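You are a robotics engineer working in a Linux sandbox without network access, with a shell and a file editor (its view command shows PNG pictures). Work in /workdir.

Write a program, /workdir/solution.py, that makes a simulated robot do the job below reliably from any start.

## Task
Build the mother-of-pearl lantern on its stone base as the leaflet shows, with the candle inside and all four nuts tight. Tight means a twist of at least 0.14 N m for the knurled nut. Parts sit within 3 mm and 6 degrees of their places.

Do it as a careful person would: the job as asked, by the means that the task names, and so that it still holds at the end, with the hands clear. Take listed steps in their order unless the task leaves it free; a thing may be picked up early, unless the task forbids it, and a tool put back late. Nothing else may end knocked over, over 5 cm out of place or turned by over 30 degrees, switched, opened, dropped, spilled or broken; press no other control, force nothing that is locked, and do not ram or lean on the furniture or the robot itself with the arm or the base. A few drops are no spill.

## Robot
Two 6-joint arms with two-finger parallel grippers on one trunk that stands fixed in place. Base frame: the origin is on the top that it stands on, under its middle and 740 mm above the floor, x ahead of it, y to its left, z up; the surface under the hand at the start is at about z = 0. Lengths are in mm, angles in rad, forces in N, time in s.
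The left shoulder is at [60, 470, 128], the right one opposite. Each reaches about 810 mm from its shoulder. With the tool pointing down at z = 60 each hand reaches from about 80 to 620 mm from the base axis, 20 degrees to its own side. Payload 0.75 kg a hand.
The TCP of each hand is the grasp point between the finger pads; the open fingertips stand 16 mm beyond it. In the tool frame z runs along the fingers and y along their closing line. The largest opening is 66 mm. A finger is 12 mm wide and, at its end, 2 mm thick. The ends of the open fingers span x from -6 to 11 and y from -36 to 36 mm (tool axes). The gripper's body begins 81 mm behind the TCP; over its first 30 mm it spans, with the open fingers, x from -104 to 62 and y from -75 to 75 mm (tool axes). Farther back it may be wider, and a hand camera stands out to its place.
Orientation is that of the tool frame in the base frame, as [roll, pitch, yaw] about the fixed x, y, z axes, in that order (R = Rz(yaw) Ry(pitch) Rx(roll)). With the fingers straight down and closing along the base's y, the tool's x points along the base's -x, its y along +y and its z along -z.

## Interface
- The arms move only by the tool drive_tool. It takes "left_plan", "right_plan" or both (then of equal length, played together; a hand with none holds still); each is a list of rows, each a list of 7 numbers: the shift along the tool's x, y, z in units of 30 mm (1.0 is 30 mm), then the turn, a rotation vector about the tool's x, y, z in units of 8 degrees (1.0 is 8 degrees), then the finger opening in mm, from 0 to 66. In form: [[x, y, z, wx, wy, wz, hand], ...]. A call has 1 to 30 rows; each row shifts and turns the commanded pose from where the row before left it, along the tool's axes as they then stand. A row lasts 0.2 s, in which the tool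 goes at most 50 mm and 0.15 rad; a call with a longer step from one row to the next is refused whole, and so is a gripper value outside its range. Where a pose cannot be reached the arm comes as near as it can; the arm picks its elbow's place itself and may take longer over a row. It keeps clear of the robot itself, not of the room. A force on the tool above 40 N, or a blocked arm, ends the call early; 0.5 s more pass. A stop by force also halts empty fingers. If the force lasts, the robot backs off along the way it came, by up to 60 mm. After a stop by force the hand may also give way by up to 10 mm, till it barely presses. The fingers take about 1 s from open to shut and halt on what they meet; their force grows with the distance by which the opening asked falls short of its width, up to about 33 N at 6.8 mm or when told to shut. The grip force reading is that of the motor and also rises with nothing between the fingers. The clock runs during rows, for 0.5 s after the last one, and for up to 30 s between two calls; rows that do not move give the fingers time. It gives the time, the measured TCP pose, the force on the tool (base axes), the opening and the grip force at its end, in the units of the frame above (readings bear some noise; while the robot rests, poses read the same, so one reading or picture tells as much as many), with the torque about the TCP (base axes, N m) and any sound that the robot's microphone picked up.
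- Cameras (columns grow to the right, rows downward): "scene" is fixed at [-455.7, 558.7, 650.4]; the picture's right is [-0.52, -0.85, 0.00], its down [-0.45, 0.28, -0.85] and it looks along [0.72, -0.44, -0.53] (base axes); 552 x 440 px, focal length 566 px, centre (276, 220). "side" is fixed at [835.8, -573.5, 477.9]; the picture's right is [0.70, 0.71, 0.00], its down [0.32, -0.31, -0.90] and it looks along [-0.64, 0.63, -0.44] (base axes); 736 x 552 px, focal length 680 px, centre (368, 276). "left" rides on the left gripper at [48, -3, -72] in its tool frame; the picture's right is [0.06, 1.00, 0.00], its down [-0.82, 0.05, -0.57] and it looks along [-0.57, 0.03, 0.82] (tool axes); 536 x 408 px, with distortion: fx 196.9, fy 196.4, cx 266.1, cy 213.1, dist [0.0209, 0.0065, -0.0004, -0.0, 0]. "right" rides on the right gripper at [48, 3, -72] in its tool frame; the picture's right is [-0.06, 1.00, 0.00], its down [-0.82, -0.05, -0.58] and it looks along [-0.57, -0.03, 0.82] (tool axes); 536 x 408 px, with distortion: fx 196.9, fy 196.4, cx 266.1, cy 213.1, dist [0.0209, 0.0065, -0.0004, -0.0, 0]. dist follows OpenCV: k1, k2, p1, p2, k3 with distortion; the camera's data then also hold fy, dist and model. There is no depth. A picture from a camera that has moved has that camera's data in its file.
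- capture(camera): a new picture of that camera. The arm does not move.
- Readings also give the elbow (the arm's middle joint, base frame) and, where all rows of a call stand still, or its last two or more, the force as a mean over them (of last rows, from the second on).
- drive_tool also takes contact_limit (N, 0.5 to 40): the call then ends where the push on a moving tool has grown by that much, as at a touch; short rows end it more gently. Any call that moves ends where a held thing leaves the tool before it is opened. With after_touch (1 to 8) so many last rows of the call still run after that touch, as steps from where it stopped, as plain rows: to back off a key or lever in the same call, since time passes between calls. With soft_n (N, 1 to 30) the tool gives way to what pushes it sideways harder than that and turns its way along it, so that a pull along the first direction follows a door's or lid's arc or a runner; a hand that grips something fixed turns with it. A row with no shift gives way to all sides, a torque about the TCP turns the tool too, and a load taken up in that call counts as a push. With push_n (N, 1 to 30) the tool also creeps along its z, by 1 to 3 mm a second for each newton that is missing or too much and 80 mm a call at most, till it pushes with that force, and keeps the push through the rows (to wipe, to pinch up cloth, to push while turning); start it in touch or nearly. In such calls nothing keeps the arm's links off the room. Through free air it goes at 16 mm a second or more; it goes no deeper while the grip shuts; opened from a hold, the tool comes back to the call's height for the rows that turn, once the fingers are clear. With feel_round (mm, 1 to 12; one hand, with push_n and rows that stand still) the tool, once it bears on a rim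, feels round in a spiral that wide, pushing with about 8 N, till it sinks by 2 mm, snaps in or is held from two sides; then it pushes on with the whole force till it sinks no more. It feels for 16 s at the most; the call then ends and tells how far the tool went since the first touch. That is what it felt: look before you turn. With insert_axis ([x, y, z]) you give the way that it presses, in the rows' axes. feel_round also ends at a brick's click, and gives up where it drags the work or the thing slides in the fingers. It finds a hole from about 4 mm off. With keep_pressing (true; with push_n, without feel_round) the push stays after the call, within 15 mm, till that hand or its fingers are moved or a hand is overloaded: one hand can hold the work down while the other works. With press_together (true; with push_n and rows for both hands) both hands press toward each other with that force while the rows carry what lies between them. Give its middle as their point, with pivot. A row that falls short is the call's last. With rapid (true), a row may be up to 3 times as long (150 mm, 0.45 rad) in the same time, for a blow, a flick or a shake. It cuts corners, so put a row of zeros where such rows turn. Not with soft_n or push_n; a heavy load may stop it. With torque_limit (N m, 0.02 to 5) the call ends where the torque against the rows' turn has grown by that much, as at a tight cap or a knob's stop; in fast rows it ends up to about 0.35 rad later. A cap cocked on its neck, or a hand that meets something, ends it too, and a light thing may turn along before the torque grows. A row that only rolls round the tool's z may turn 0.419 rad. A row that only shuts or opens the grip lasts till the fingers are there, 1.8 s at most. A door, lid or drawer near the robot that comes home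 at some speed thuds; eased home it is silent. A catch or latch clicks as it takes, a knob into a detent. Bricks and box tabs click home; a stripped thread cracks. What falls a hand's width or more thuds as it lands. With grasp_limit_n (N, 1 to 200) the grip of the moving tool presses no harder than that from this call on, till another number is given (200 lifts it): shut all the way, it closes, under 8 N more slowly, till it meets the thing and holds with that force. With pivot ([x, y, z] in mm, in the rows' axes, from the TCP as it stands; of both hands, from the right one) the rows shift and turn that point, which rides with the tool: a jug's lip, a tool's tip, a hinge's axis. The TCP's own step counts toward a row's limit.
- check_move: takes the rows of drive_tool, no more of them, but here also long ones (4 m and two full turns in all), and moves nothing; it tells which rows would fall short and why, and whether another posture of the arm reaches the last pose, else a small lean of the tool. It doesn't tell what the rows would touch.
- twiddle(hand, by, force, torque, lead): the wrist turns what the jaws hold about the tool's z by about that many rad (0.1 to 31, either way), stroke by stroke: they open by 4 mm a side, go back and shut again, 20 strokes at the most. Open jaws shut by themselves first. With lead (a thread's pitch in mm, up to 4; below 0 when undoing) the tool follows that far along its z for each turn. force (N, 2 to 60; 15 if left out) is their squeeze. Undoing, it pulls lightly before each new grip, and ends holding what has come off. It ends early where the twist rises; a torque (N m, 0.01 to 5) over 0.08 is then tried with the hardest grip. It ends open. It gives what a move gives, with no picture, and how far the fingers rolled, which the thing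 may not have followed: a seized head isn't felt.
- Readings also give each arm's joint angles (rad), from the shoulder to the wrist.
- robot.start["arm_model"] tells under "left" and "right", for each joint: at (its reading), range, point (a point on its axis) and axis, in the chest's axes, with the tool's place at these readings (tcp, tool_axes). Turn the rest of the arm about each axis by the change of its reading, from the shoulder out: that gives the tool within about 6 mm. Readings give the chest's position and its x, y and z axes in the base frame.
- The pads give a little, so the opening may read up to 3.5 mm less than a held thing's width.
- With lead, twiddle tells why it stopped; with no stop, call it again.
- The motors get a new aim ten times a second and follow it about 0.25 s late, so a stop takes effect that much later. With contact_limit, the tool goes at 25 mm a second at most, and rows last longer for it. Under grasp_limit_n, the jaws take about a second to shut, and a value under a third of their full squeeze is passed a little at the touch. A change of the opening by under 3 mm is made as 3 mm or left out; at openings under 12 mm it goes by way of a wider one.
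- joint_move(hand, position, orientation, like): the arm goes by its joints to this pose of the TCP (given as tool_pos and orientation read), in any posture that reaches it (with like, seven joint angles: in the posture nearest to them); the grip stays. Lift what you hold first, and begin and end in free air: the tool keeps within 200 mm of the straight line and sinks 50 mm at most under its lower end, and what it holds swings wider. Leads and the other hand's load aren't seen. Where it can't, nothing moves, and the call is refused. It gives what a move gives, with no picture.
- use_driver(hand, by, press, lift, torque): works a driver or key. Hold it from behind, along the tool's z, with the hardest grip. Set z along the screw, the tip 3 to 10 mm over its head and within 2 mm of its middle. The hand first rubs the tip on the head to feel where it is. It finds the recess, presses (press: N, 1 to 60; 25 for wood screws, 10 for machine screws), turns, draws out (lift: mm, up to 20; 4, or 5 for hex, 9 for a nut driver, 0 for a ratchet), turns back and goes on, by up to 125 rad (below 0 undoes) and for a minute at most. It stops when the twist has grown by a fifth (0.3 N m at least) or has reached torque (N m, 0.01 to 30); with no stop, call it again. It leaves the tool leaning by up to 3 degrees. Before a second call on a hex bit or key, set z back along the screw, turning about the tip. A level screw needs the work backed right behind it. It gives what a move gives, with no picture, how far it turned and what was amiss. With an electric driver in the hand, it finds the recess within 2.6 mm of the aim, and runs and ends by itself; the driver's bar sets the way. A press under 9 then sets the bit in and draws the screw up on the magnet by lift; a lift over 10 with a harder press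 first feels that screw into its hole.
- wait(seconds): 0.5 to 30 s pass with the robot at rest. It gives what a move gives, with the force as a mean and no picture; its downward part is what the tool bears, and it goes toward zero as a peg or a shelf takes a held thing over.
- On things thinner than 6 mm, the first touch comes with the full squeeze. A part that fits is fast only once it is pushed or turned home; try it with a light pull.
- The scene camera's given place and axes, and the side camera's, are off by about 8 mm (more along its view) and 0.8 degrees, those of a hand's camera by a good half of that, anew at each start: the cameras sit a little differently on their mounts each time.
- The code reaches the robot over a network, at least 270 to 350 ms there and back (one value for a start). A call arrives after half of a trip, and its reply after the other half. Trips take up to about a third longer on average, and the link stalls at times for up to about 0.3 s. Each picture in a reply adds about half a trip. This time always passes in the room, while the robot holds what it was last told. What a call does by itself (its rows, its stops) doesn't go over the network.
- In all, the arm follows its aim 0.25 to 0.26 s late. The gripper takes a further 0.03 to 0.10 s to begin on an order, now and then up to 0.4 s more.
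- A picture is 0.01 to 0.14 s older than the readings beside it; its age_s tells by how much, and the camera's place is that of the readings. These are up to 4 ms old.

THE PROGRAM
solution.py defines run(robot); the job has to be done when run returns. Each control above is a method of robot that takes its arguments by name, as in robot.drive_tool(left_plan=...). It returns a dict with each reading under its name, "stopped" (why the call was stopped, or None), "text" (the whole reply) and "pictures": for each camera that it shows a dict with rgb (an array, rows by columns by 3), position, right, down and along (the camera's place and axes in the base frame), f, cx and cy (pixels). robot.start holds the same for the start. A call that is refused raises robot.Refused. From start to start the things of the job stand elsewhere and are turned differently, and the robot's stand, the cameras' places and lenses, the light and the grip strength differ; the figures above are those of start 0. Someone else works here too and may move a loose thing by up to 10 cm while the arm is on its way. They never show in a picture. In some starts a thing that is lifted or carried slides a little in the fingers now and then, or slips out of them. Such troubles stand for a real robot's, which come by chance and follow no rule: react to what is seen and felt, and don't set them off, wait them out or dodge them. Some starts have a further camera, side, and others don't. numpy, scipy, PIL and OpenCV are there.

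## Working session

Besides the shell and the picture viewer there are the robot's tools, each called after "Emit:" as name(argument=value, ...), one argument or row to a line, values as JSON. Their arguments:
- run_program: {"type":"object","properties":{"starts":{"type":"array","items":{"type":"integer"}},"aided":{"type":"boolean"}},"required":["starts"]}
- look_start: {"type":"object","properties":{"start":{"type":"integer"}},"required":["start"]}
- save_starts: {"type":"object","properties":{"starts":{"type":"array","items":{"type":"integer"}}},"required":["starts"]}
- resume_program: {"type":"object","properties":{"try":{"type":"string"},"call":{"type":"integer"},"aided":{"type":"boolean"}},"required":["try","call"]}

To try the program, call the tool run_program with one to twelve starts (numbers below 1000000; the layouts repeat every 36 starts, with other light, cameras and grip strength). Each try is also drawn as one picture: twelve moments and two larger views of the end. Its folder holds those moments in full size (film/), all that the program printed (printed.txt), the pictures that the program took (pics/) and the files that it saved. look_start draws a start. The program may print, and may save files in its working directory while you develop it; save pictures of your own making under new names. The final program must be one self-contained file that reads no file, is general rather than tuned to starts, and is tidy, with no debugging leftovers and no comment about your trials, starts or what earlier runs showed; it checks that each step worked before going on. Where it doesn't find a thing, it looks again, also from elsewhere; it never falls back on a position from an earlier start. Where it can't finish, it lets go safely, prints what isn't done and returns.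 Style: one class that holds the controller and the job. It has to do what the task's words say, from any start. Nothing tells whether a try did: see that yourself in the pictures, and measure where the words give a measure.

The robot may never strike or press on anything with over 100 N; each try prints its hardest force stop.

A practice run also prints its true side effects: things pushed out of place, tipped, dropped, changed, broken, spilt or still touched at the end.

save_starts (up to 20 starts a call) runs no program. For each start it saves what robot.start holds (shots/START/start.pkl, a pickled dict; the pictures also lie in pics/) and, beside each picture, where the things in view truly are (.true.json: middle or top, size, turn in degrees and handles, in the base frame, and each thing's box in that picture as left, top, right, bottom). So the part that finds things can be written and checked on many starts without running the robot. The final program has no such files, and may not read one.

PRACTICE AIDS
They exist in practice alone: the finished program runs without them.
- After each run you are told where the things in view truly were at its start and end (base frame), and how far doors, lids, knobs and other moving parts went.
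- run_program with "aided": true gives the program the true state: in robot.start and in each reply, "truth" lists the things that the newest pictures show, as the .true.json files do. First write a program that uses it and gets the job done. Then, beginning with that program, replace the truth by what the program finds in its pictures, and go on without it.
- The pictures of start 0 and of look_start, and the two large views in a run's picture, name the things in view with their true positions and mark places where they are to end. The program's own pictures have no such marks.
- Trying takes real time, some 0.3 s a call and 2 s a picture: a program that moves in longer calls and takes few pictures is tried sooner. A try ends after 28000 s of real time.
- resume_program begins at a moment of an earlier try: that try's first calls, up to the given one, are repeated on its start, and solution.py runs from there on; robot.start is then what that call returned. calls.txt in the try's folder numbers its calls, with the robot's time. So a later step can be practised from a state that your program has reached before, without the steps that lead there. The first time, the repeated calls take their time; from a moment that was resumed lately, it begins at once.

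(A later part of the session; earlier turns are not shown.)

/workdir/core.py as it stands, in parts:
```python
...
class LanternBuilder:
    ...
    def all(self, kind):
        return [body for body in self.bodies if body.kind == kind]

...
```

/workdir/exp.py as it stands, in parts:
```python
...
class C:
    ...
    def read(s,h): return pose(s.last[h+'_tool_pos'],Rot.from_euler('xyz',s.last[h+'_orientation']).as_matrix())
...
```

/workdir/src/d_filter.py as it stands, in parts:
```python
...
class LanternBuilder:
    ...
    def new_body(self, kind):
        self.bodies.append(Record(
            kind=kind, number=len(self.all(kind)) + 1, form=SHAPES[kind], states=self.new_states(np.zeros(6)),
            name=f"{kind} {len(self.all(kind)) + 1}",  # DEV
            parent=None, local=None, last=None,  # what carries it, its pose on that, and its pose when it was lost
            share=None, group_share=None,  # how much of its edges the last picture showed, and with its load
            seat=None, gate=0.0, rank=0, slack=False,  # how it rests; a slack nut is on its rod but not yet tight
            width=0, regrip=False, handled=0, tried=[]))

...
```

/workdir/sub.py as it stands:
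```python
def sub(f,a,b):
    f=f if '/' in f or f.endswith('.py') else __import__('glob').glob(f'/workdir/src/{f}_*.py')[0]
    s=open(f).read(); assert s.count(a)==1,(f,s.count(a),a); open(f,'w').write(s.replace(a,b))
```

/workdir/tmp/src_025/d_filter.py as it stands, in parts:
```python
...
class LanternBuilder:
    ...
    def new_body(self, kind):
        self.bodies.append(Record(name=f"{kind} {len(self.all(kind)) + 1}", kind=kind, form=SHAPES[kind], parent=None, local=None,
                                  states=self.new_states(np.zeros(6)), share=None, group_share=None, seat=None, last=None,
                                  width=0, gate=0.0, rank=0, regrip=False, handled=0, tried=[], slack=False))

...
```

```bash
cd /workdir && python - <<'E'
from sub import sub
sub('d', 'kind=kind, number=len(self.all(kind)) + 1, form=', 'kind=kind, form=')
s=open('src/d_filter.py').read()
open('src/d_filter.py','w').write(s.rstrip('\n')+'\n')
E
cat src/a_geometry.py src/b_shapes.py
```

```text
"""Builds the mother-of-pearl lantern with two soft arms and their hand cameras.

One Kalman filter holds the errors of both arms and the poses of all things.
It is fed by matching the edges of simple solid models in the hand pictures.
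Grasps are planned against the same models, and a part that one arm cannot
take all the way is set down for the other. Units are mm, rad, N and s.
"""
import itertools
from types import SimpleNamespace as Record

import cv2
import numpy as np
from numpy.linalg import inv, norm
from scipy.spatial import ConvexHull
from scipy.spatial.transform import Rotation

DEG = np.pi / 180


# ---------------------------------------------------------------- poses

def shift(x=0.0, y=0.0, z=0.0):
    pose = np.eye(4)
    pose[:3, 3] = x, y, z
    return pose


def spin(axis, angle):
    """A turn about the axis x (0), y (1) or z (2)."""
    i, j = (axis + 1) % 3, (axis + 2) % 3
    pose = np.eye(4)
    pose[i, i] = pose[j, j] = np.cos(angle)
    pose[j, i], pose[i, j] = np.sin(angle), -np.sin(angle)
    return pose


def motion(step):
    """The pose for a shift and a rotation vector."""
    pose = shift(*step[:3])
    pose[:3, :3] = cv2.Rodrigues(np.array(step[3:], float))[0]
    return pose


def step_of(pose):
    return np.r_[pose[:3, 3], Rotation.from_matrix(pose[:3, :3]).as_rotvec()]


def carry(pose, points):
    return np.asarray(points, float) @ pose[:3, :3].T + pose[:3, 3]


def adjoint(pose):
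    """Takes a small motion in the pose's own axes to the outer axes."""
    turn = pose[:3, :3]
    return np.block([[turn, np.cross(pose[:3, 3], turn.T).T], [np.zeros((3, 3)), turn]])


# ---------------------------------------------------------------- arms

SHOULDERS = {"left": np.array([60.0, 470.0, 128.0]), "right": np.array([60.0, -470.0, 128.0])}
JOINT_SIGNS = {"left": np.array([-1, 1, 1, -1, 1, -1]), "right": np.ones(6)}
CAMERA_MOUNTS = {"left": motion([47.9, -3.0, -71.1, -0.4908, -0.4618, 1.4584]),
                 "right": motion([47.9, 2.8, -72.1, -0.4692, -0.4986, 1.5752])}
UPPER_ARM, ELBOW_BEND = np.hypot(60, 300), np.arctan2(60, 300)
FOREARM, HAND = 300.0, 199.8
JOINT_AXES = (2, 1, 1, 2, 1, 2)
LINKS = (shift(), shift(60, 0, 300), shift(z=FOREARM), shift(), shift(), shift(z=HAND))
JOINT_LOW = np.array([-2.9, -1.5, 0.42, -2.0, 0.35, -2.95])
JOINT_HIGH = np.array([2.9, 1.15, 2.85, 2.0, 2.12, 2.95])
ROW_UNITS = np.array([30, 30, 30, 8 * DEG, 8 * DEG, 8 * DEG])

# How far a joint's command has to lead it: a constant, a part per kg m of load, and the same two toward its travel.
LEADS = np.array([[0, 0, 2.5, 0], [-4.8, -24.6, 7.8, 13.9], [-4, 0, 8, 0],
                  [0, 0, 3.5, 0], [0, -60, 3.5, 0], [0, 0, 2.5, 0]]) * 1e-3
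LEAD_SPREAD = np.diag([3e-3, 4e-3, 2e-3, 3e-3])


def chain(side, joints):
    """The frames of the six joints and, last, of the tool."""
    frames, pose = [], shift(*SHOULDERS[side])
    for axis, angle, link in zip(JOINT_AXES, joints, LINKS):
        frames.append(pose)
        pose = pose @ spin(axis, angle) @ link
    return frames + [pose]


def joints_for(side, tool, least_bend=0.0):
    """Joint angles for a tool pose; out of reach, the elbow comes out with its least bend."""
    wrist = tool[:3, 3] - HAND * tool[:3, 2] - SHOULDERS[side]
    cosine = (wrist @ wrist - UPPER_ARM ** 2 - FOREARM ** 2) / (2 * UPPER_ARM * FOREARM)
    bend = np.arccos(np.clip(cosine, -1, np.cos(least_bend)))
    waist = np.arctan2(wrist[1], wrist[0])
    shoulder = (np.arctan2(norm(wrist[:2]), wrist[2]) - ELBOW_BEND
                - np.arctan2(FOREARM * np.sin(bend), UPPER_ARM + FOREARM * np.cos(bend)))
    rest = (spin(2, waist) @ spin(1, shoulder + bend + ELBOW_BEND))[:3, :3].T @ tool[:3, :3]
    return np.array([waist, shoulder, bend + ELBOW_BEND, np.arctan2(rest[1, 2], rest[0, 2]),
                     np.arccos(np.clip(rest[2, 2], -1, 1)), np.arctan2(rest[2, 1], -rest[2, 0])])


def room_to_limits(joints):
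    return np.minimum(joints - JOINT_LOW, JOINT_HIGH - joints)


def joint_twists(frames):
    """The motion of the tool per radian of each joint, one column a joint."""
    axes = np.array([frame[:3, axis] for frame, axis in zip(frames, JOINT_AXES)])
    return np.hstack([np.cross([frame[:3, 3] for frame in frames[:6]], axes), axes]).T


def gravity_load(frames):
    """The arm's own weight about each joint, in kg m."""
    elbow, wrist, tool = frames[2][:3, 3], frames[4][:3, 3], frames[6]
    masses = np.array([1.0, 0.6, 0.3, 0.7])
    centres = np.array([elbow, (elbow + wrist) / 2, wrist, tool[:3, 3] - 110 * tool[:3, 2]])
    twists = joint_twists(frames)
    rise = twists[2][:, None] + np.outer(twists[3], centres[:, 1]) - np.outer(twists[4], centres[:, 0])
    beyond = np.arange(4) >= np.array([0, 0, 1, 2, 3, 3])[:, None]
    return -(rise * beyond) @ masses / 1000


def lead_terms(side, joints, way):
    load = gravity_load(chain(side, joints))
    return np.c_[np.ones(6), load, way, way * abs(load)]


def raised(side, joints, rise, inward=0, ahead=0):
    """Joint angles that lift the tool, draw it in or put it ahead; where the reach ends, it is drawn in further."""
    change = shift(ahead - inward * np.cos(joints[0]), -inward * np.sin(joints[0]), rise)
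    lifted = joints_for(side, change @ chain(side, joints)[6], JOINT_LOW[2] - ELBOW_BEND)
    return np.clip(lifted, JOINT_LOW, JOINT_HIGH) if rise or inward or ahead else joints


def stride_between(side, first, second):
    """The length of a move in mm; a turn counts as the way of a point 220 mm from its axis."""
    step = step_of(inv(chain(side, first)[6]) @ chain(side, second)[6])
    return max(norm(step[:3]), 220 * norm(step[3:]), 150 * abs(second - first).max())


def outward_pose(side, reach, azimuth, height, tilt, roll):
    """A tool pose about a shoulder; the angles (degrees) count toward the other arm."""
    mirror = 1 if side == "right" else -1
    return (shift(*SHOULDERS[side][:2]) @ spin(2, mirror * azimuth * DEG) @ shift(reach, 0, height)
            @ spin(1, np.pi - tilt * DEG) @ spin(2, mirror * roll * DEG))


# Outward poses: from where a hand looks over the table, and where it waits.
SURVEY = [(440, 62, 280, 0, 0), (250, 100, 270, -10, 45), (330, 50, 270, -10, 0), (330, 50, 270, -10, -45),
          (450, 30, 270, 15, 0), (400, 0, 270, 0, 45), (330, 0, 270, -10, 45), (200, -5, 270, -10, 0)]
PARKED = (220, 0, 280, -5, 0)

# ---------------------------------------------------------------- shapes

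# Each material's range of warmth (log of red over blue), redness (the share of
# it that lies between red and green) and light (log, against the table).
ANY, DARK, EBONY, WOOD, PINE, BRASS, WAX, SHELL, INLAY, PAPER, PRINT, TABLE = range(12)
COLOURS = {
    DARK: ((-0.25, 0.17), (-9.0, 9.0), (-4.0, -0.50)),
    EBONY: ((0.12, 0.90), (0.36, 1.20), (-4.0, -0.42)),
    WOOD: ((0.47, 1.50), (0.41, 0.64), (-1.3, 0.40)),
    PINE: ((0.21, 0.55), (0.22, 0.46), (-0.9, 0.50)),
    BRASS: ((0.48, 4.00), (0.11, 0.37), (-1.5, 0.65)),
    WAX: ((0.22, 1.15), (-0.15, 0.19), (-0.7, 0.80)),
    SHELL: ((-0.14, 0.42), (-9.0, 9.0), (-0.75, 0.85)),
    INLAY: ((0.38, 1.30), (0.39, 0.64), (-1.7, 0.05)),
    PAPER: ((0.00, 0.26), (-9.0, 9.0), (-0.75, 0.40)),
    PRINT: ((-0.10, 1.30), (-9.0, 9.0), (-3.0, -0.70)),
    TABLE: ((-0.40, 0.20), (-9.0, 9.0), (-1.1, 0.50)),
}


def rectangle(length, width, x=0.0, y=0.0):
    return np.array([[-1, -1], [1, -1], [1, 1], [-1, 1]]) * [length / 2, width / 2] + [x, y]


def circle(radius, x=0.0, y=0.0, count=24):
    angles = np.arange(count) * 2 * np.pi / count
    return radius * np.c_[np.cos(angles), np.sin(angles)] + [x, y]


def level(outline, z):
    return np.c_[outline, np.full(len(outline), z)]


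def lines(starts, ends):
    return [("edges", pair) for pair in np.stack([starts, ends], 1).astype(float)]


def loop(outline, z):
    return lines(level(outline, z), np.roll(level(outline, z), -1, 0))


def ring(radius, z, x=0.0, y=0.0):
    count = 24 if radius > 8 else 10
    return loop(circle(radius / np.cos(np.pi / count), x, y, count), z)


def solid(corners, material):
    """A convex body, with points along its rims."""
    corners = np.array(corners, float)
    planes = ConvexHull(corners).equations
    planes = planes[np.unique(planes.round(4) + 0.0, axis=0, return_index=True)[1]]
    touching = abs(corners @ planes[:, :3].T + planes[:, 3]) < 1e-3
    rims = [np.linspace(corners[i], corners[j], int(norm(corners[i] - corners[j]) / 5) + 2)
            for i, j in itertools.combinations(range(len(corners)), 2) if (touching[i] & touching[j]).sum() > 1]
    centre = corners.mean(0)
    return [("solids", Record(corners=corners, planes=planes, material=material, centre=centre,
                              radius=norm(corners - centre, axis=1).max(),
                              rim=np.unique(np.vstack(rims).round(2), axis=0)))]


def prism(outline, bottom, top, material):
    return solid(np.vstack([level(outline, bottom), level(outline, top)]), material)


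def block(outline, bottom, top, material):
    """A prism with all its edges."""
    return (prism(outline, bottom, top, material) + loop(outline, bottom) + loop(outline, top)
            + lines(level(outline, bottom), level(outline, top)))


def lathe(profile, material, x=0.0, y=0.0):
    """A convex turned part, from (radius, height) pairs."""
    count = 12 if max(profile)[0] > 5 else 6
    return (solid(np.vstack([level(circle(r, x, y, count), z) for r, z in profile]), material)
            + [("cones", (x, y, *low, *high)) for low, high in zip(profile, profile[1:])])


def shape(pieces, bevel=0.0, contrast=1.0):
    """A solid model; a bevel leaves it open by so much where the edges of its faces across y show."""
    parts = {key: [value for kind, value in pieces if kind == key] for key in ("edges", "cones", "solids")}
    corners = np.vstack([piece.corners for piece in parts["solids"]])
    centre = (corners.min(0) + corners.max(0)) / 2
    return Record(edges=np.reshape(parts["edges"], (-1, 2, 3)), cones=parts["cones"], solids=parts["solids"],
                  bevel=bevel, contrast=contrast, corners=corners, centre=centre,
                  radius=norm(corners - centre, axis=1).max())


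def outline_from(form, eye):
    """The edges of a shape, with the silhouettes of its round parts as seen from eye."""
    edges = [form.edges]
    for x, y, r0, z0, r1, z1 in form.cones:
        ratio = (r0 + (r1 - r0) * (eye[2] - z0) / (z1 - z0)) / (np.hypot(eye[0] - x, eye[1] - y) + 1e-6)
        if abs(ratio) < 1:
            for angle in np.arctan2(eye[1] - y, eye[0] - x) + np.arccos(ratio) * np.array([-1, 1]):
                c, s = np.cos(angle), np.sin(angle)
                edges.append([[[x + r0 * c, y + r0 * s, z0], [x + r1 * c, y + r1 * s, z1]]])
    return np.concatenate(edges)


DECK, ROD_TIP, RODS = 35.8, 153.5, rectangle(88, 88)


def base_shape():
    pieces = prism(rectangle(146, 146), 0, 24, DARK) + block(rectangle(124, 124), 24, DECK, WOOD) + ring(23.75, DECK)
    for x, y in RODS:
        pieces += (loop(rectangle(23.3, 23.3, x, y), DECK) + ring(1.8, ROD_TIP, x, y)
                   + lathe([(2.9, DECK), (2.9, ROD_TIP - 1.4), (1.8, ROD_TIP)], BRASS, x, y))
    return shape(pieces)


def post_shape():
    side = level([[10.2, -10.2], [10.2, -3.7], [7, -3.7], [7, 3.7], [10.2, 3.7]], 0)
    grooved = np.vstack([carry(spin(2, k * np.pi / 2), side)[:, :2] for k in range(4)])
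    square = rectangle(22, 22)
    return shape(prism(rectangle(21.6, 21.6), 0, 104, EBONY) + loop(grooved, 104) + ring(3.6, 104)
                 + [edge for k, edge in enumerate(loop(grooved * 1.06, 0)) if k % 5 in (0, 4)]
                 + lines(level(square, 0), level(square, 104)))


def frame_shape():
    pieces = block(rectangle(120, 120), 0, 10, WOOD) + ring(25.7, 10)
    return shape(pieces + [edge for x, y in RODS for edge in ring(3.55, 10, x, y)])


def leaflet_shape():
    """A board that leans back, on its props, with the two dark drawings of its bottom row."""
    def on_board(outline, depth):
        return carry(spin(1, 30 * DEG), np.c_[np.full(len(outline), depth), outline])

    board, drawings = rectangle(421, 301, 0, 155.5), [rectangle(68, 66.5, -125, 52), circle(31, 26, 52, 6)]
    pieces = solid(np.vstack([on_board(board, 0), level(rectangle(190, 421, 100), 0)]), PAPER)
    for outline in drawings:
        pieces += solid(np.vstack([on_board(outline, -0.3), on_board(outline, 0)]), PRINT)
    for outline in (board, drawings[0]):
        pieces += lines(on_board(outline, -0.3), np.roll(on_board(outline, -0.3), -1, 0))
    return shape(pieces)


def finger_shape(sign):
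    outer, inner = [(7.6, 3.2, 16), (17.8, 23.3, -33)], [(-1.1, -0.3, 16), (-20.7, 5.25, -35)]
    blade = outer + inner + [(-1.5, 3.2, 16), (-13, 23.3, -33), (7.6, -0.3, 16), (19, 5.25, -35)]
    knuckle = [(x, y, z) for y, z, xs in ((5.3, -35, (-21, 22)), (23, -33, (-16, 18)), (28, -43, (-22, 24)),
                                          (28, -57, (-24, 26)), (7, -57, (-27, 30)), (6.5, -45, (-27, 30))) for x in xs]
    outer, inner, blade, knuckle = (np.array(points) * [1, sign, 1] for points in (outer, inner, blade, knuckle))
    return shape(solid(blade, DARK) + solid(knuckle, DARK) + prism(rectangle(44, 22, 0, 18 * sign), -77, -57, DARK)
                 + lines([outer[0], inner[0]], [outer.mean(0), inner[1]]))


SHAPES = {
    "base": base_shape(),
    "leaflet": leaflet_shape(),
    "post rack": shape(block(rectangle(50, 220), 0, 12, PINE)
                       + [peg for y in (-81, -27, 27, 81) for peg in prism(circle(3, 0, y, 4), 12, 38, PINE)]),
    "panel rack": shape(block(rectangle(92, 190), 0, 18, PINE)),
    "pane rack": shape(block(rectangle(92, 190), 0, 18, PINE)),
    "post": post_shape(),
    "panel": shape(block(rectangle(72, 3.8), 0, 40, INLAY), 0.3),
    "pane": shape(block(rectangle(71.6, 3.4), 0, 58, SHELL), 0.4, 0.8),
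    "frame": frame_shape(),
    "cup": shape(lathe([(23, 0), (23, 20)], BRASS) + ring(23, 0) + ring(23, 20) + ring(19.1, 20)),
    "candle": shape(lathe([(18, 0), (18, 40)], WAX) + ring(18, 0) + ring(18, 40)),
    "cowl": shape(lathe([(24, 0), (24, 10)], WOOD) + lathe([(36, 10), (36, 12), (7, 30)], WOOD) + ring(36, 11)
                  + lathe([(6, 30), (9.2, 37), (7.6, 47.5), (4.7, 51)], EBONY) + ring(4.7, 51)),
    "nut": shape(lathe([(7, 0), (7, 9.6)], BRASS) + lathe([(11, 9.6), (11, 18.8), (5, 21.6)], BRASS)
                 + ring(7, 0) + ring(11, 9.6) + ring(11, 18.8), contrast=0.6),
}
FINISHED = shape(prism(rectangle(122, 122), 0, 165, ANY))
STAND = shape(prism(rectangle(140, 140), 0, 14, ANY))  # what the frame lies on at first
FINGERS = {sign: finger_shape(sign) for sign in (-1, 1)}
PALM = shape(prism(rectangle(62, 150), -130, -76, DARK) + prism(rectangle(20, 20, 52), -110, -69, DARK)
             + prism(rectangle(70, 42, -69), -135, -88, DARK) + lathe([(35, -230), (35, -130)], DARK))
FOREARM_SHAPE = shape(lathe([(42, -FOREARM - 30), (42, 35)], DARK))
ELBOW_SHAPE = shape(prism(rectangle(110, 100, -30), -25, 25, DARK))

# What each rack holds: the kind of part, the pitch and the height of the part's foot.
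RACKS = {"post rack": ("post", 54, 12), "panel rack": ("panel", 46, 5), "pane rack": ("pane", 46, 5)}
RACK_DEPTH = 13.0

# How a thing is searched for: its telling material and the turns (degrees) to begin with; a round thing has one.
QUARTER, HALF = (0, 22, 45, 68), range(0, 180, 20)
LOOKS = {"base": (WOOD, QUARTER), "leaflet": (PRINT, (-12, 0, 12)), "post rack": (PINE, HALF),
         "panel rack": (PINE, HALF), "pane rack": (PINE, HALF), "frame": (WOOD, QUARTER), "cowl": (WOOD, (0,)),
         "candle": (WAX, (0,)), "cup": (BRASS, (0,)), "nut": (BRASS, (0,)),
         "post": (EBONY, QUARTER), "panel": (INLAY, HALF), "pane": (SHELL, HALF)}


def lying(radius, length, slope=0.0):
    """A part on its side, its middle over the origin; the slope is that of its axis, up from the rim of its foot."""
    return shift(-length / 2 * np.cos(slope), 0, radius * np.cos(slope)) @ spin(1, np.pi / 2 - slope)


# The ways in which a thing may rest on the table, each with its rank: how many quarter turns it is from upright.
# A part is set down in the last way of its rank.
RESTS = {kind: [(0, shift())] for kind in SHAPES} | {
    "frame": [(0, shift(z=14)), (0, shift())],
    "nut": [(0, shift()), (1, lying(7, 21.6, 22.6 * DEG)), (1, lying(11, 21.6)), (2, shift(z=21.6) @ spin(1, np.pi))],
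    "cup": [(0, shift()), (1, lying(23, 20))],
    "candle": [(0, shift()), (1, lying(18, 40))],
    "post": [(0, shift()), (1, lying(11, 104))],
    "panel": [(0, shift()), (2, shift(0, 20, 2) @ spin(0, np.pi / 2))],
    "pane": [(0, shift()), (2, shift(0, 29, 2) @ spin(0, np.pi / 2))],
}
ON_END = {"panel": lying(36, 40), "pane": lying(36, 58)}


def rack_slots(kind):
    _, pitch, foot = RACKS[kind]
    return [shift(0, pitch * (k - 1.5), foot) for k in range(4)]


FIXTURES = shape(lathe([(50, 0), (50, 75)], DARK) + lathe([(30, 75), (30, 600)], DARK)
                 + [piece for x, y, _ in SHOULDERS.values()
                    for piece in lathe([(105, 0), (105, 25)], DARK, x, y) + lathe([(75, 25), (75, 130)], DARK, x, y)])
GUARDS = shape([piece for x, y, _ in SHOULDERS.values() for piece in prism(circle(113, x, y), 0, 100, ANY)])

# The room, counted from the middle of the table: the table's half width and the face of the house on its right.
TABLE_SIDE, HOUSE = 620.0, -700.0
WALL = shape(prism(rectangle(900, 40, -30, HOUSE - 20), 0, 600, ANY))


def pack(scene):
    """The solids of (shape, pose) pairs, laid out for quick distances."""
    pieces = [Record(planes=piece.planes @ inv(pose), corners=carry(pose, piece.corners), rim=carry(pose, piece.rim))
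              for form, pose in scene for piece in form.solids]
    planes, corners = [piece.planes for piece in pieces], [piece.corners for piece in pieces]
    return Record(pieces=pieces, planes=np.vstack(planes), corners=np.vstack(corners),
                  first_planes=np.cumsum([0, *map(len, planes)])[:-1],
                  first_corners=np.cumsum([0, *map(len, corners)])[:-1])


FOREARM_PACK, GUARD_PACK = pack([(FOREARM_SHAPE, shift())]), pack([(GUARDS, shift())])


def clearance(mover, pose, world, enough):
    """The gap between a pack in a pose and another pack, or a value of at least `enough`."""
    def heights(planes, place, points):
        planes = planes @ place
        return planes[:, :3] @ points.T + planes[:, 3:]

    def parted(first, place, second):
        lowest = np.minimum.reduceat(heights(first.planes, place, second.corners), second.first_corners, 1)
        return np.maximum.reduceat(lowest, first.first_planes, 0)

    back = inv(pose)
    bounds = np.maximum(parted(mover, back, world), parted(world, pose, mover).T)
    for index in np.argsort(bounds, axis=None):
        i, j = divmod(index, bounds.shape[1])
        if bounds[i, j] >= enough or enough < -2:
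            break
        own, other = mover.pieces[i], world.pieces[j]
        near = min(heights(own.planes, back, other.rim).max(0).min(), heights(other.planes, pose, own.rim).max(0).min())
        enough = min(enough, max(near, bounds[i, j]))
    return enough


# ---------------------------------------------------------------- the parts and their places

def grasps(point, width, tilts, gap=7.0, ahead=2.0, beyond=0.0, axes=shift()):
    """Ways to hold a part across its y: a place on the pads (ahead of and beyond the TCP) comes to a point of it."""
    return [Record(tool=axes @ shift(*point) @ spin(1, np.pi - tilt * DEG) @ shift(-ahead, 0, -beyond), width=width,
                   opening=min(width + 2 * gap, 66.0), cost=cost, give=0) for tilt, cost in tilts.items()]


def turns_about_z(count):
    return [spin(2, k * 2 * np.pi / count) for k in range(count)]


POST_FOOT, POST_TOP, FRAME_TOP = 31.0, 135.0, 145.0
PLATES = ("panel", "pane")

# A nut: the height of its knurl, the thread's length and pitch, and the wrist's turn to either side in a stroke.
KNURL, THREAD, PITCH, STROKE = 14.0, 5.5, 1.0, 2.7
OUTWARD = 0.5  # a stretched arm gives way more easily inward, so a stroke begins with the wrist this far beyond the rod
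LEAST_TWIST, AMPLE_TWIST = 0.18, 0.25  # N m as read: the wrist's friction comes on top of the 0.14 N m that are asked

# The tilts of the hand (degrees) that may be used on a part, each with its cost.
LEANING = {0: 0.3, 12: 0.0, 24: 0.4, 36: 1.5, -12: 1.0}
AWKWARD = {-24: 3.0, -12: 2.0, 0: 2.0, 12: 2.0, 24: 2.0, 36: 2.5, 48: 3.0}
TIPPING = {-132: 0.0, -60: 0.5, -45: 0.0, -30: 0.0, 30: 0.0, 45: 0.0, 60: 0.5, 90: 0.0, 132: 0.0}

# In the leaflet's order. Seats are in the base's frame; the gate is the height above a seat at which the part has to
# find an opening; the guide is the kind of part that forms that opening; a part may slide its last mm (drop) by itself.
PARTS = {
    "cup": Record(grasps=grasps((0, 0, 25), 46, {0: 0, -5: 0.2, 5: 0.2}), likes=turns_about_z(24),
                  seats=[shift(z=30)], gate=5.8, guide=None, drop=0),
    "candle": Record(grasps=grasps((0, 0, 38), 36, {0: 0, -7: 0.2, 7: 0.1}), likes=turns_about_z(24),
                     seats=[shift(z=34)], gate=16, guide="cup", drop=0),
    "post": Record(grasps=grasps((0, 0, 91), 22, LEANING), likes=turns_about_z(4),
                   seats=[shift(x, y, POST_FOOT) for x, y in RODS], gate=ROD_TIP - POST_FOOT, guide=None, drop=0),
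    "panel": Record(grasps=[grasp for tilt in (0, -6, 12, 24, 36, 48)
                            for grasp in grasps((min(tilt * 0.7, 12), 0, 42), 4, {tilt: abs(tilt) / 30}, 8)],
                    likes=turns_about_z(2), seats=[turn @ shift(0, 44, DECK) for turn in turns_about_z(4)],
                    gate=POST_TOP - DECK, guide="post", drop=48),
    "pane": Record(grasps=grasps((0, 0, 54), 4, LEANING, 8), likes=turns_about_z(2),
                   seats=[turn @ shift(0, 44, DECK + 40) for turn in turns_about_z(4)], gate=POST_TOP - DECK - 40,
                   guide="post", drop=0),
    "frame": Record(grasps=grasps((0, 42.6, 2.5), 35, {0: 0, 12: 0.3, 24: 1.0}, 7, 3, 15), likes=turns_about_z(4),
                    seats=[shift(z=POST_TOP)], gate=ROD_TIP - POST_TOP, guide=None, drop=0),
    "nut": Record(grasps=grasps((0, 0, 22), 22, {0: 0}, ahead=0), likes=turns_about_z(24),
                  seats=[shift(x, y, FRAME_TOP) for x, y in RODS], gate=ROD_TIP - FRAME_TOP, guide=None, drop=0),
    "cowl": Record(grasps=grasps((0, 0, 34), 18.4, {0: 0, 12: 0.2, 24: 1.0}, 7, 1, 14), likes=turns_about_z(24),
                   seats=[shift(z=POST_TOP + 2.6)], gate=7.4, guide="frame", drop=0),
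}

# Further grasps, for a part that stands where the usual ones do not get at it.
SPARE_GRASPS = {
    "cup": grasps((0, 0, 13), 46, AWKWARD, beyond=10),
    "candle": grasps((0, 0, 28), 36, AWKWARD, beyond=10),
    "post": grasps((0, 0, 98), 22, AWKWARD),
    "panel": [grasp for x in (-18, 0, 18) for grasp in grasps((x, 0, 32), 4, AWKWARD, 8, beyond=12)],
    "pane": [grasp for x in (-18, 0, 18) for grasp in grasps((x, 0, 48), 4, AWKWARD, 8, beyond=12)],
    "frame": grasps((0, 42.6, 3.5), 35, AWKWARD, 7, 3, 15),
    "nut": grasps((0, 0, 13), 22, AWKWARD | {60: 4.0}, beyond=10),
    "cowl": grasps((0, 0, 36), 18.4, AWKWARD, 7, 1, 14),
}

# Grasps by which a fallen part is turned on the table or tipped up; a plate goes by its edges onto its end first.
TIPPING_GRASPS = {
    "cup": grasps((0, 0, 11), 46, TIPPING, beyond=6),
    "candle": grasps((0, 0, 24), 36, TIPPING, beyond=6),
    "post": grasps((0, 0, 72), 22, TIPPING, beyond=11),
    "nut": grasps((0, 0, 12), 22, TIPPING, beyond=11)
    + grasps((0, 0, 0), 21.6, {0: 1.0}, beyond=9, axes=shift(z=10.8) @ spin(0, np.pi / 2)),
} | {kind: grasps((-22, 0, height - 12), 4, {45: 0}, 8, beyond=6)
     + grasps((0, 0, 52), height, TIPPING, beyond=17, axes=inv(ON_END[kind]) @ spin(2, np.pi / 2))
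     for kind, height in (("panel", 40), ("pane", 58))}
```

```bash
cd /workdir && cat src/c_pictures.py src/d_filter.py
```

```text
# ---------------------------------------------------------------- pictures

def camera_pose(picture):
    pose = shift(*picture["position"])
    u, _, v = np.linalg.svd(np.column_stack([picture["right"], picture["down"], picture["along"]]))
    pose[:3, :3] = u @ v
    return pose


def develop(picture):
    """Straightens a picture and rates each pixel's likeness to each material."""
    lens = np.array([[picture["f"], 0, picture["cx"]], [0, picture.get("fy", picture["f"]), picture["cy"]], [0, 0, 1]])
    height, width = picture["rgb"].shape[:2]
    u, v = cv2.initUndistortRectifyMap(lens, np.array(picture.get("dist", [0] * 5), float), None, lens,
                                       (width, height), cv2.CV_32FC1)
    rgb = cv2.remap(np.asarray(picture["rgb"], np.float32), u, v, cv2.INTER_CUBIC, borderMode=cv2.BORDER_REPLICATE)
    red, green, blue = cv2.split(np.log(np.maximum(cv2.GaussianBlur(rgb, (0, 0), 0.7), 0) + 8))
    tones = np.stack([red - blue, red - green, green])
    grey = (abs(tones[0] - 0.05) < 0.15) & (abs(tones[1]) < 0.1) & (green > 4.7)
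    table = np.median(tones[:, grey], 1) if grey.sum() > 2000 else (0.05, 0.0, 5.3)
    warmth, red_part, light = (tone - float(middle) for tone, middle in zip(tones, table))
    tones = warmth, red_part / np.maximum(warmth, 0.1), light
    likeness = np.zeros((len(COLOURS) + 1, height, width), np.float32)
    # Where red is cut off, a thing looks less warm and less red than it is.
    glare = np.clip((rgb[:, :, 0] - 240) / 10, 0, 1)
    for material, ranges in COLOURS.items():
        inside = [np.minimum(tone - low + glare * loss * max(low, 0), high - tone) / soft
                  for tone, (low, high), soft, loss in zip(tones, ranges, (0.16, 0.08, 0.3), (0.4, 1.0, 0))]
        likeness[material] = np.clip(np.minimum.reduce(inside) + 0.5, 0, 1)
    return Record(rgb=rgb, likeness=likeness, valid=(u > 1) & (u < width - 2) & (v > 3) & (v < height - 2),
                  focal=lens.diagonal()[:2], centre=lens[:2, 2], size=np.array([width, height]))


def project(view, points):
    return view.centre + view.focal * points[..., :2] / np.maximum(points[..., 2:], 1e-3)


def pixel(view, places):
    """Row and column indices of picture places, kept within the picture."""
    index = np.clip(np.rint(places), 0, view.size - 1).astype(int)
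    return index[..., 1], index[..., 0]


def cast(view, places, scene):
    """Depth and material of what (shape, pose in the camera) pairs show at picture places."""
    rays = np.c_[(places - view.centre) / view.focal, np.ones(len(places))]
    units = rays / norm(rays, axis=1, keepdims=True)
    depth, material = np.full(len(rays), np.inf), np.full(len(rays), ANY)
    for form, pose in scene:
        eye = -pose[:3, 3] @ pose[:3, :3]
        for piece in form.solids:
            towards = pose[:3, :3] @ (piece.centre - eye)
            clear = towards @ towards - piece.radius ** 2
            near = np.flatnonzero(units @ towards > (np.sqrt(clear) if clear > 0 else -np.inf))
            if len(near):
                slope = piece.planes[:, :3] @ (rays[near] @ pose[:3, :3]).T
                slope[abs(slope) < 1e-9] = 1e-9
                cross = -(piece.planes[:, :3] @ eye + piece.planes[:, 3])[:, None] / slope
                enter, leave = np.where(slope < 0, cross, -1e9).max(0), np.where(slope > 0, cross, 1e9).min(0)
                hit = (enter > 0) & (enter < leave) & (enter < depth[near])
                depth[near[hit]], material[near[hit]] = enter[hit], piece.material
    return depth, material


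def paint(view, scene, canvas, origin=(0, 0), scale=1.0):
    """Draws the materials of (shape, pose in the camera) pairs, later ones on top."""
    for form, pose in scene:
        for piece in form.solids:
            corners = carry(pose, piece.corners)
            if corners[:, 2].min() < 5:
                corners = carry(pose, piece.rim)
                corners = corners[corners[:, 2] > 5]
            if len(corners) > 2:
                hull = cv2.convexHull(np.rint((project(view, corners) - origin) * scale * 16).astype(np.int32))
                cv2.fillConvexPoly(canvas, hull, int(piece.material), cv2.LINE_8, 4)
    return canvas


def edge_samples(view, form, pose):
    """Points along a shape's edges, some 5 pixels apart: their places, normals, weights and play by a bevel."""
    edges = carry(pose, outline_from(form, inv(pose)[:3, 3]))
    span = edges[:, 1] - edges[:, 0]
    counts = np.clip(norm(span, axis=1) * view.focal[0] / np.maximum(edges[:, :, 2].mean(1), 30) / 5, 1, 40).astype(int)
    which = np.repeat(np.arange(len(edges)), counts)
    share = (np.arange(len(which)) - np.repeat(np.cumsum(counts) - counts, counts) + 0.5) / counts[which]
    points = edges[which, 0] + share[:, None] * span[which]
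    places = project(view, points)
    along = (project(view, points + 0.01 * span[which] / counts[which, None]) - places) * 100
    length = norm(along, axis=1) + 1e-9
    keep = ((points[:, 2] > 15) & (length > 0.5) & (places > 2).all(1) & (places < view.size - 3).all(1)
            & view.valid[pixel(view, places)])
    normals = np.c_[-along[:, 1], along[:, 0]] / length[:, None]
    plays = form.bevel * np.outer(np.sign((points - pose[:3, 3]) @ pose[:3, 1]), pose[:3, 1])
    return points[keep], places[keep], normals[keep], np.minimum(length[keep] / 5, 1), plays[keep]


def edge_candidates(view, places, normals, sides, reach):
    """Offsets and merits of the likeliest edges across each sample, given the materials on its two sides."""
    steps = np.arange(-reach - 3, reach + 3.1, 0.5)
    across = places[:, None] + steps[:, None] * normals[:, None]
    profile = 0
    for aside in (-1.3, 0, 1.3):
        where = (across + aside * normals[:, None, ::-1] * [1, -1]).astype(np.float32)
        profile = profile + cv2.remap(view.rgb, where, None, cv2.INTER_CUBIC, borderMode=cv2.BORDER_REPLICATE) / 3
    slope = norm(cv2.filter2D(profile, -1, np.array([[-0.1, -0.35, -0.5, 0, 0.5, 0.35, 0.1]]) * 2 / 3), axis=2)
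    index = pixel(view, across)
    before, after = (view.likeness[(side[:, None], *index)] for side in sides)
    unlike_table = (sides != SHELL)[:, :, None]
    fit_before = np.where(sides[0][:, None] == ANY, 1 - after * unlike_table[1], before)[:, :-8]
    fit_after = np.where(sides[1][:, None] == ANY, 1 - before * unlike_table[0], after)[:, 8:]
    left, middle, right = slope[:, 3:-5], slope[:, 4:-4], slope[:, 5:-3]
    merit = ((middle > left) & (middle >= right)) * view.valid[index][:, 4:-4] * middle ** 2 / (middle ** 2 + 12 ** 2)
    merit = merit * (0.3 + 0.7 * fit_before) * (0.3 + 0.7 * fit_after)
    offsets = steps[4:-4] + 0.25 * np.clip((left - right) / (left - 2 * middle + right - 1e-6), -1, 1)
    best = np.argsort(-merit, axis=1)[:, :3 + int(reach) // 5]
    return np.take_along_axis(offsets, best, 1), np.take_along_axis(merit, best, 1)


def settle_edges(edges, guess, blurs):
    """Moves an estimate (in units of its own spread) to where the edges agree; gives it with its worth."""
    for blur in blurs:
        miss = edges.offsets - (edges.gain @ guess)[:, None]
        votes = edges.merits * np.exp(-0.5 * (miss / blur) ** 2)
        total = votes.sum(1) + 0.12
        weight = edges.weights / total / max(blur, 0.8) ** 2
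        certainty = np.eye(len(guess)) + edges.gain.T @ (edges.gain * (weight * votes.sum(1))[:, None])
        guess = guess + np.linalg.solve(certainty, edges.gain.T @ (weight * (votes * miss).sum(1)) - guess)
    return Record(guess=guess, certainty=certainty, support=votes.max(1),
                  worth=edges.weights @ np.log(total) - 0.5 * guess @ guess)


def match_edges(edges, spread, rng):
    """The best agreement of the edges within the estimate's spread (in pixels)."""
    starts = np.zeros((1, edges.gain.shape[1]))
    blur = float(np.clip(spread / 3, 1.2, 3.5))
    if spread > 1.2:
        _, sizes, ways = np.linalg.svd(edges.gain, full_matrices=False)
        ways = ways[:max(1, (sizes / np.sqrt(len(edges.gain)) > blur / 3).sum())]
        trials = rng.normal(0, 1.3, (600, len(ways))) @ ways
        some = slice(None, None, len(edges.gain) // 150 + 1)
        miss = edges.offsets[some] - (trials @ edges.gain[some].T)[:, :, None]
        worth = np.log((edges.merits[some] * np.exp(-0.5 * (miss / blur) ** 2)).max(2) + 0.12) @ edges.weights[some]
        starts = np.vstack([starts, trials[np.argsort(0.3 * (trials ** 2).sum(1) - worth)[:5]]])
    return max((settle_edges(edges, start, np.geomspace(blur, 0.7, 9)) for start in starts), key=lambda fit: fit.worth)


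BORDER = 60


def unexplained(view, scene):
    """At half size and with a border: how much each pixel speaks for each material, and where nothing known is."""
    size = tuple(view.size // 2)
    drawn = paint(view, scene, np.zeros(size[::-1], np.uint8), 0.5, 0.5)
    free = (cv2.dilate(drawn, np.ones((3, 3))) == 0) & view.valid[::2, ::2]
    evidence = np.array([1.6 * cv2.resize(layer, size, interpolation=cv2.INTER_AREA) - 0.6 for layer in view.likeness])
    return np.pad(evidence * free, ((0, 0), (BORDER, BORDER), (BORDER, BORDER))), np.pad(free, BORDER)


def rate_pose(view, search, pose):
    """How well a thing in a pose covers its materials, with bare table around it; up to 1."""
    pose = search.to_camera @ pose
    places = project(view, carry(pose, search.corners)) / 2 + BORDER
    left, top = np.clip(places.min(0) - 4, 0, np.array(search.free.shape[::-1]) - 1).astype(int)
    right, bottom = np.clip(places.max(0) + 6, (left + 1, top + 1), search.free.shape[::-1]).astype(int)
    drawn = paint(view, [(form, pose @ slot) for form, slot in search.members],
                  np.zeros((bottom - top, right - left), np.uint8), (np.array([left, top]) - BORDER) * 2 + 0.5, 0.5)
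    window, free = search.evidence[:, top:bottom, left:right], search.free[top:bottom, left:right]
    sums = np.bincount(drawn.ravel(), np.take_along_axis(window, drawn[None], 0).ravel(), len(window))
    counts = np.bincount(drawn[free], minlength=len(window))
    counts[search.telling] = np.count_nonzero(drawn == search.telling)
    if counts[search.telling] < 6:
        return -1.0
    roots = np.sqrt(counts[1:])
    around = (cv2.dilate(drawn, np.ones((7, 7))) > 0) & (cv2.dilate(drawn, np.ones((3, 3))) == 0)
    bare = window[TABLE][around].sum() / max(around.sum(), 1)
    return (sums[1:] / np.maximum(roots, 1)).sum() / roots.sum() - 0.45 * (1 - bare)


def best_poses(view, search, rest, turns):
    """The best rated poses of a thing that rests on the table in a given way."""
    def pose_at(place):
        return shift(*place[:2]) @ spin(2, place[2]) @ rest

    def climb(place, worth):
        stride = np.array([grid / 2, grid / 2, 7 * DEG])
        while stride[0] > 1:
            tries = [place + sign * step for step in np.diag(stride)[:3 if len(turns) > 1 else 2] for sign in (-1, 1)]
            rates = [rate_pose(view, search, pose_at(other)) for other in tries]
            if max(rates) > worth + 1e-3:
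                worth, place = max(rates), tries[int(np.argmax(rates))]
            else:
                stride = stride / 2
        return worth, pose_at(place)

    form = search.members[0][0]
    mark = max((piece for piece in form.solids if piece.material == search.telling), key=lambda piece: piece.radius)
    grid = float(np.clip(mark.radius / 3, 7, 22))
    spots = np.mgrid[-90:680:grid, search.sides[0]:search.sides[1]:grid].reshape(2, -1).T
    marks = carry(search.to_camera, level(spots, carry(rest, mark.centre)[2]))
    rows, columns = pixel(view, project(view, marks))
    smooth = cv2.blur(np.maximum(search.evidence[search.telling], 0), (int(grid / 2) | 1,) * 2)
    inside = (rows % (view.size[1] - 1) > 0) & (columns % (view.size[0] - 1) > 0)
    near = (marks[:, 2] > 60) & (norm(marks, axis=1) < 600)
    spots = spots[inside & near & (smooth[rows // 2 + BORDER, columns // 2 + BORDER] > 0.3)]
    seeds = np.reshape([(*(spot - carry(spin(2, turn) @ rest, mark.centre)[:2]), turn)
                        for spot in spots for turn in turns], (-1, 3))
    rates = np.array([rate_pose(view, search, pose_at(seed)) for seed in seeds])
    found = []
    while len(found) < 4 and len(seeds) and rates.max() > 0.05:
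        seed = seeds[rates.argmax()]
        found.append(climb(seed, rates.max()))
        rates[norm(seeds[:, :2] - seed[:2], axis=1) < 1.5 * grid] = -1
    return found

# ---------------------------------------------------------------- the robot and its job

# An arm's errors: its camera's mount and, for each joint, a fixed offset, flex under load and a passing part.
MOUNT, OFFSET, FLEX, WANDER = slice(0, 6), slice(6, 12), slice(12, 18), slice(18, 24)
ARM_SPREAD = np.r_[[5.0] * 3, [0.6 * DEG] * 3, np.array([0.6, 1.0, 1.5, 2.5, 2.5, 2.5]) * DEG,
                   np.array([0, 2.0, 3.5, 12.0, 12.0, 0]) * DEG, np.array([0.6, 0.8, 1.0, 1.5, 1.5, 1.5]) * 1e-3]
PATIENCE = 40  # steps without progress before the job is given up; a setback counts three
Trouble = RuntimeError  # raised by a step that did not work


class LanternBuilder:
    """Controls both arms and builds the lantern."""

    def __init__(self, robot):
        self.robot = robot
        self.reading = robot.start
        self.rng = np.random.default_rng(0)
        self.covariance = np.zeros((0, 0))
        self.bodies, self.stands, self.setbacks = [], [], 0
        self.middle, self.middle_doubt = 0.0, 100.0  # of the table along y; the stone base stands there at first
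        self.arms = {side: self.new_arm(side) for side in SHOULDERS}
        for kind in LOOKS:
            for _ in PARTS[kind].seats if kind in PARTS else [None]:
                self.new_body(kind)
        self.base = self.all("base")[0]
        for kind, (held, _, _) in RACKS.items():
            for part, slot in zip(self.all(held), rack_slots(kind)):
                part.parent, part.local = self.all(kind)[0], slot
                self.covariance[part.states, part.states] = np.square([0.5, 0.5, 0.1, 0.5 * DEG, 0.3 * DEG, 0.5 * DEG])

    # ---- what is known about the arms and the things

    def new_states(self, spread):
        first = len(self.covariance)
        self.covariance = np.pad(self.covariance, (0, len(spread)))
        states = np.arange(first, first + len(spread))
        self.covariance[states, states] = np.square(spread)
        return states

    def new_arm(self, side):
        joints = self.read_joints(side)
        return Record(
            kind="arm", side=side, mount=CAMERA_MOUNTS[side],
            states=self.new_states(ARM_SPREAD), errors=np.zeros(len(ARM_SPREAD)),
            joints=joints, looked_from=joints,  # as read now, and at the last picture
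            goal=joints, beyond=np.zeros(6), aim=None,  # where the joints should go, a correction, and their command
            way=np.zeros(6), travelled=[],  # the direction in which each joint last went, and those that went far
            leads=LEADS.copy(), lead_doubt=np.array([LEAD_SPREAD ** 2] * 6),
            opening=66.0, grip=66.0, held=None,  # the opening as read and as asked, and the part between the fingers
            parked=False, clear_above=0.0)  # the height at which the hand is out from among the things

    def new_body(self, kind):
        self.bodies.append(Record(
            kind=kind, form=SHAPES[kind], states=self.new_states(np.zeros(6)),
            name=f"{kind} {len(self.all(kind)) + 1}",  # DEV
            parent=None, local=None, last=None,  # what carries it, its pose on that, and its pose when it was lost
            share=None, group_share=None,  # how much of its edges the last picture showed, and with its load
            seat=None, gate=0.0, rank=0, slack=False,  # how it rests; a slack nut is on its rod but not yet tight
            width=0, regrip=False, handled=0, tried=[]))

    def read_joints(self, side):
        return np.delete(self.reading[side + "_joint angles"], 2) * JOINT_SIGNS[side]

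    @staticmethod
    def joint_errors(arm, joints):
        return arm.errors[OFFSET] + arm.errors[WANDER] + arm.errors[FLEX] * gravity_load(chain(arm.side, joints))

    def hand_pose(self, arm, joints):
        return chain(arm.side, joints + self.joint_errors(arm, joints))[6]

    def pose(self, thing):
        """The true pose of a hand or a body, as far as it is known."""
        if thing is None:
            return np.eye(4)
        if thing.kind == "arm":
            return self.hand_pose(thing, thing.joints)
        return self.pose(thing.parent) @ thing.local

    def camera(self, arm):
        return self.pose(arm) @ arm.mount @ motion(arm.errors[MOUNT])

    def sensitivity(self, thing):
        """How a hand or a body moves with each of the filter's states."""
        rows = np.zeros((6, len(self.covariance)))
        if thing is not None and thing.kind == "arm":
            frames = chain(thing.side, thing.joints)
            rows[:, thing.states[OFFSET]] = rows[:, thing.states[WANDER]] = twists = joint_twists(frames)
            rows[:, thing.states[FLEX]] = twists * gravity_load(frames)
        elif thing is not None:
            rows += self.sensitivity(thing.parent)
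            rows[:, thing.states] = adjoint(self.pose(thing))
        return rows

    def locate(self, body, parent, pose, spread, axes=None):
        """Starts a body's estimate afresh; the spread (mm and degrees) is along the axes of a given pose."""
        body.parent, body.local = parent, inv(self.pose(parent)) @ pose
        self.covariance[body.states, :] = self.covariance[:, body.states] = 0
        self.loosen(body, spread, axes)

    def loosen(self, body, spread, axes=None):
        pose = self.pose(body)
        axes = shift(*carry(pose, body.form.centre)) if axes is None else axes
        root = adjoint(inv(pose) @ axes) * np.multiply(spread, [1, 1, 1, DEG, DEG, DEG])
        self.covariance[np.ix_(body.states, body.states)] += root @ root.T

    def known(self):
        return [body for body in self.bodies
                if body.local is not None and (body.parent is None or getattr(body.parent, "local", 0) is not None)]

    def belief(self):
        return (self.covariance.copy(), [arm.errors for arm in self.arms.values()],
                [(body.parent, body.local) for body in self.bodies])

    def believe(self, belief, correction=None):
        """Goes back to an earlier belief, with a correction of all states."""
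        self.covariance = belief[0].copy()
        correction = np.zeros(len(self.covariance)) if correction is None else correction
        for arm, errors in zip(self.arms.values(), belief[1]):
            arm.errors = errors + correction[arm.states]
        for body, (parent, local) in zip(self.bodies, belief[2]):
            body.parent, body.local = parent, None if local is None else local @ motion(correction[body.states])

    def age(self, arm):
        """Forgets the arm's passing errors as it moves on."""
        keep = 0.95 * np.exp(-norm(arm.joints - arm.looked_from) / 0.6)
        states = arm.states[WANDER]
        arm.errors = np.r_[arm.errors[:WANDER.start], keep * arm.errors[WANDER]]
        self.covariance[states, :] *= keep
        self.covariance[:, states] *= keep
        self.covariance[states, states] += (1 - keep ** 2) * ARM_SPREAD[WANDER] ** 2
        arm.looked_from = arm.joints

    # ---- seeing

    @staticmethod
    def fingers(arm, opening=None):
        """The fingers, as bodies that ride on the hand."""
        half = (arm.opening if opening is None else opening) / 2
        return [Record(kind="finger", form=FINGERS[sign], parent=arm, local=shift(y=sign * half)) for sign in FINGERS]

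    def other(self, arm):
        return next(other for other in self.arms.values() if other is not arm)

    def limb(self, arm):
        """An arm from its elbow on, as bodies."""
        forearm = Record(kind="forearm", form=FOREARM_SHAPE, parent=None, local=chain(arm.side, arm.joints)[3])
        return [forearm, Record(kind="palm", form=PALM, parent=arm, local=shift())] + self.fingers(arm)

    def in_sight(self, view):
        return self.known() + self.limb(self.other(view.arm)) + self.fingers(view.arm)

    def scene(self, view, bodies):
        to_camera = inv(self.camera(view.arm))
        return [(body.form, to_camera @ self.pose(body)) for body in bodies]

    def measure(self, view, bodies, roots):
        """The bodies' visible edges, their candidates in the picture and how they move with the estimate."""
        samples = [edge_samples(view, form, pose) for form, pose in self.scene(view, bodies)]
        owner = np.repeat(np.arange(len(bodies)), [len(sample[0]) for sample in samples])
        points, places, normals, weights, plays = (np.concatenate(column) for column in zip(*samples))
        depth, material = cast(view, np.vstack([places, places - 2 * normals, places + 2 * normals]),
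                               self.scene(view, self.in_sight(view)))
        depth, sides = depth.reshape(3, -1), material.reshape(3, -1)[1:]
        seen = (depth[0] > points[:, 2] - 1) & (depth[1:].min(0) > points[:, 2] - 25)
        if weights[seen].sum() < 3:
            return None
        owner, points, places, normals, weights = (a[seen] for a in (owner, points, places, normals, weights))
        pull = normals * view.focal / points[:, 2:]
        pull = np.c_[pull, -(pull * points[:, :2]).sum(1) / points[:, 2]]
        gain = np.einsum("ni,nik->nk", np.c_[pull, np.cross(points, pull)], roots[owner])
        gain = np.c_[gain, (pull * plays[seen]).sum(1)]
        return Record(owner=owner, places=places, normals=normals, sides=sides[:, seen], weights=weights, gain=gain,
                      spread=float(np.percentile(norm(gain, axis=1), 90)))

    def fit(self, view, bodies, least=0.25):
        """Corrects the estimate by the bodies' edges, if enough of them are found.

        Gives the share of the expected edges that was found, or None where too few are in view.
        """
        arm, before = view.arm, self.belief()
        camera = self.camera(arm)
        own = self.sensitivity(arm)
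        own[:, arm.states[MOUNT]] = adjoint(camera)
        relative = np.vstack([adjoint(inv(camera)) @ (self.sensitivity(arm if body.kind == "finger" else body) - own)
                              for body in bodies])
        sizes, ways = np.linalg.eigh(relative @ self.covariance @ relative.T)
        sizes, ways = np.sqrt(sizes[sizes > 1e-9]), ways[:, sizes > 1e-9]
        roots, spill = (ways * sizes).reshape(len(bodies), 6, -1), self.covariance @ relative.T @ ways / sizes
        guess = np.zeros(len(sizes) + 1)
        for body in bodies:
            body.share = None
        for attempt in range(4):
            edges = self.measure(view, bodies, roots)
            if edges is None:
                self.believe(before)
                return None
            reach = min(int(3 * edges.spread) + 3, 36) if attempt == 0 else 4
            edges.offsets, edges.merits = edge_candidates(view, edges.places, edges.normals, edges.sides, reach)
            edges.offsets += (edges.gain[:, :-1] @ guess[:-1])[:, None]
            match = (settle_edges(edges, guess, np.geomspace(1.5, 0.7, 6)) if attempt
                     else match_edges(edges, edges.spread, self.rng))
            moved, guess = abs(edges.gain @ (match.guess - guess)).max(), match.guess
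            self.believe(before, spill @ guess[:-1])
            if moved < 1.2:
                break
        support = match.support / np.array([body.form.contrast for body in bodies])[edges.owner]
        share = edges.weights @ support / edges.weights.sum()
        for index, body in enumerate(bodies):
            weights = edges.weights * (edges.owner == index)
            body.share = weights @ support / weights.sum() if weights.sum() > 3 else None
        self.trace(view, bodies, edges, match, share)  # DEV
        if share < least:
            self.believe(before)
        else:
            self.covariance -= spill @ (np.eye(len(sizes)) - inv(match.certainty)[:-1, :-1]) @ spill.T
            self.covariance = (self.covariance + self.covariance.T) / 2
        return share
```

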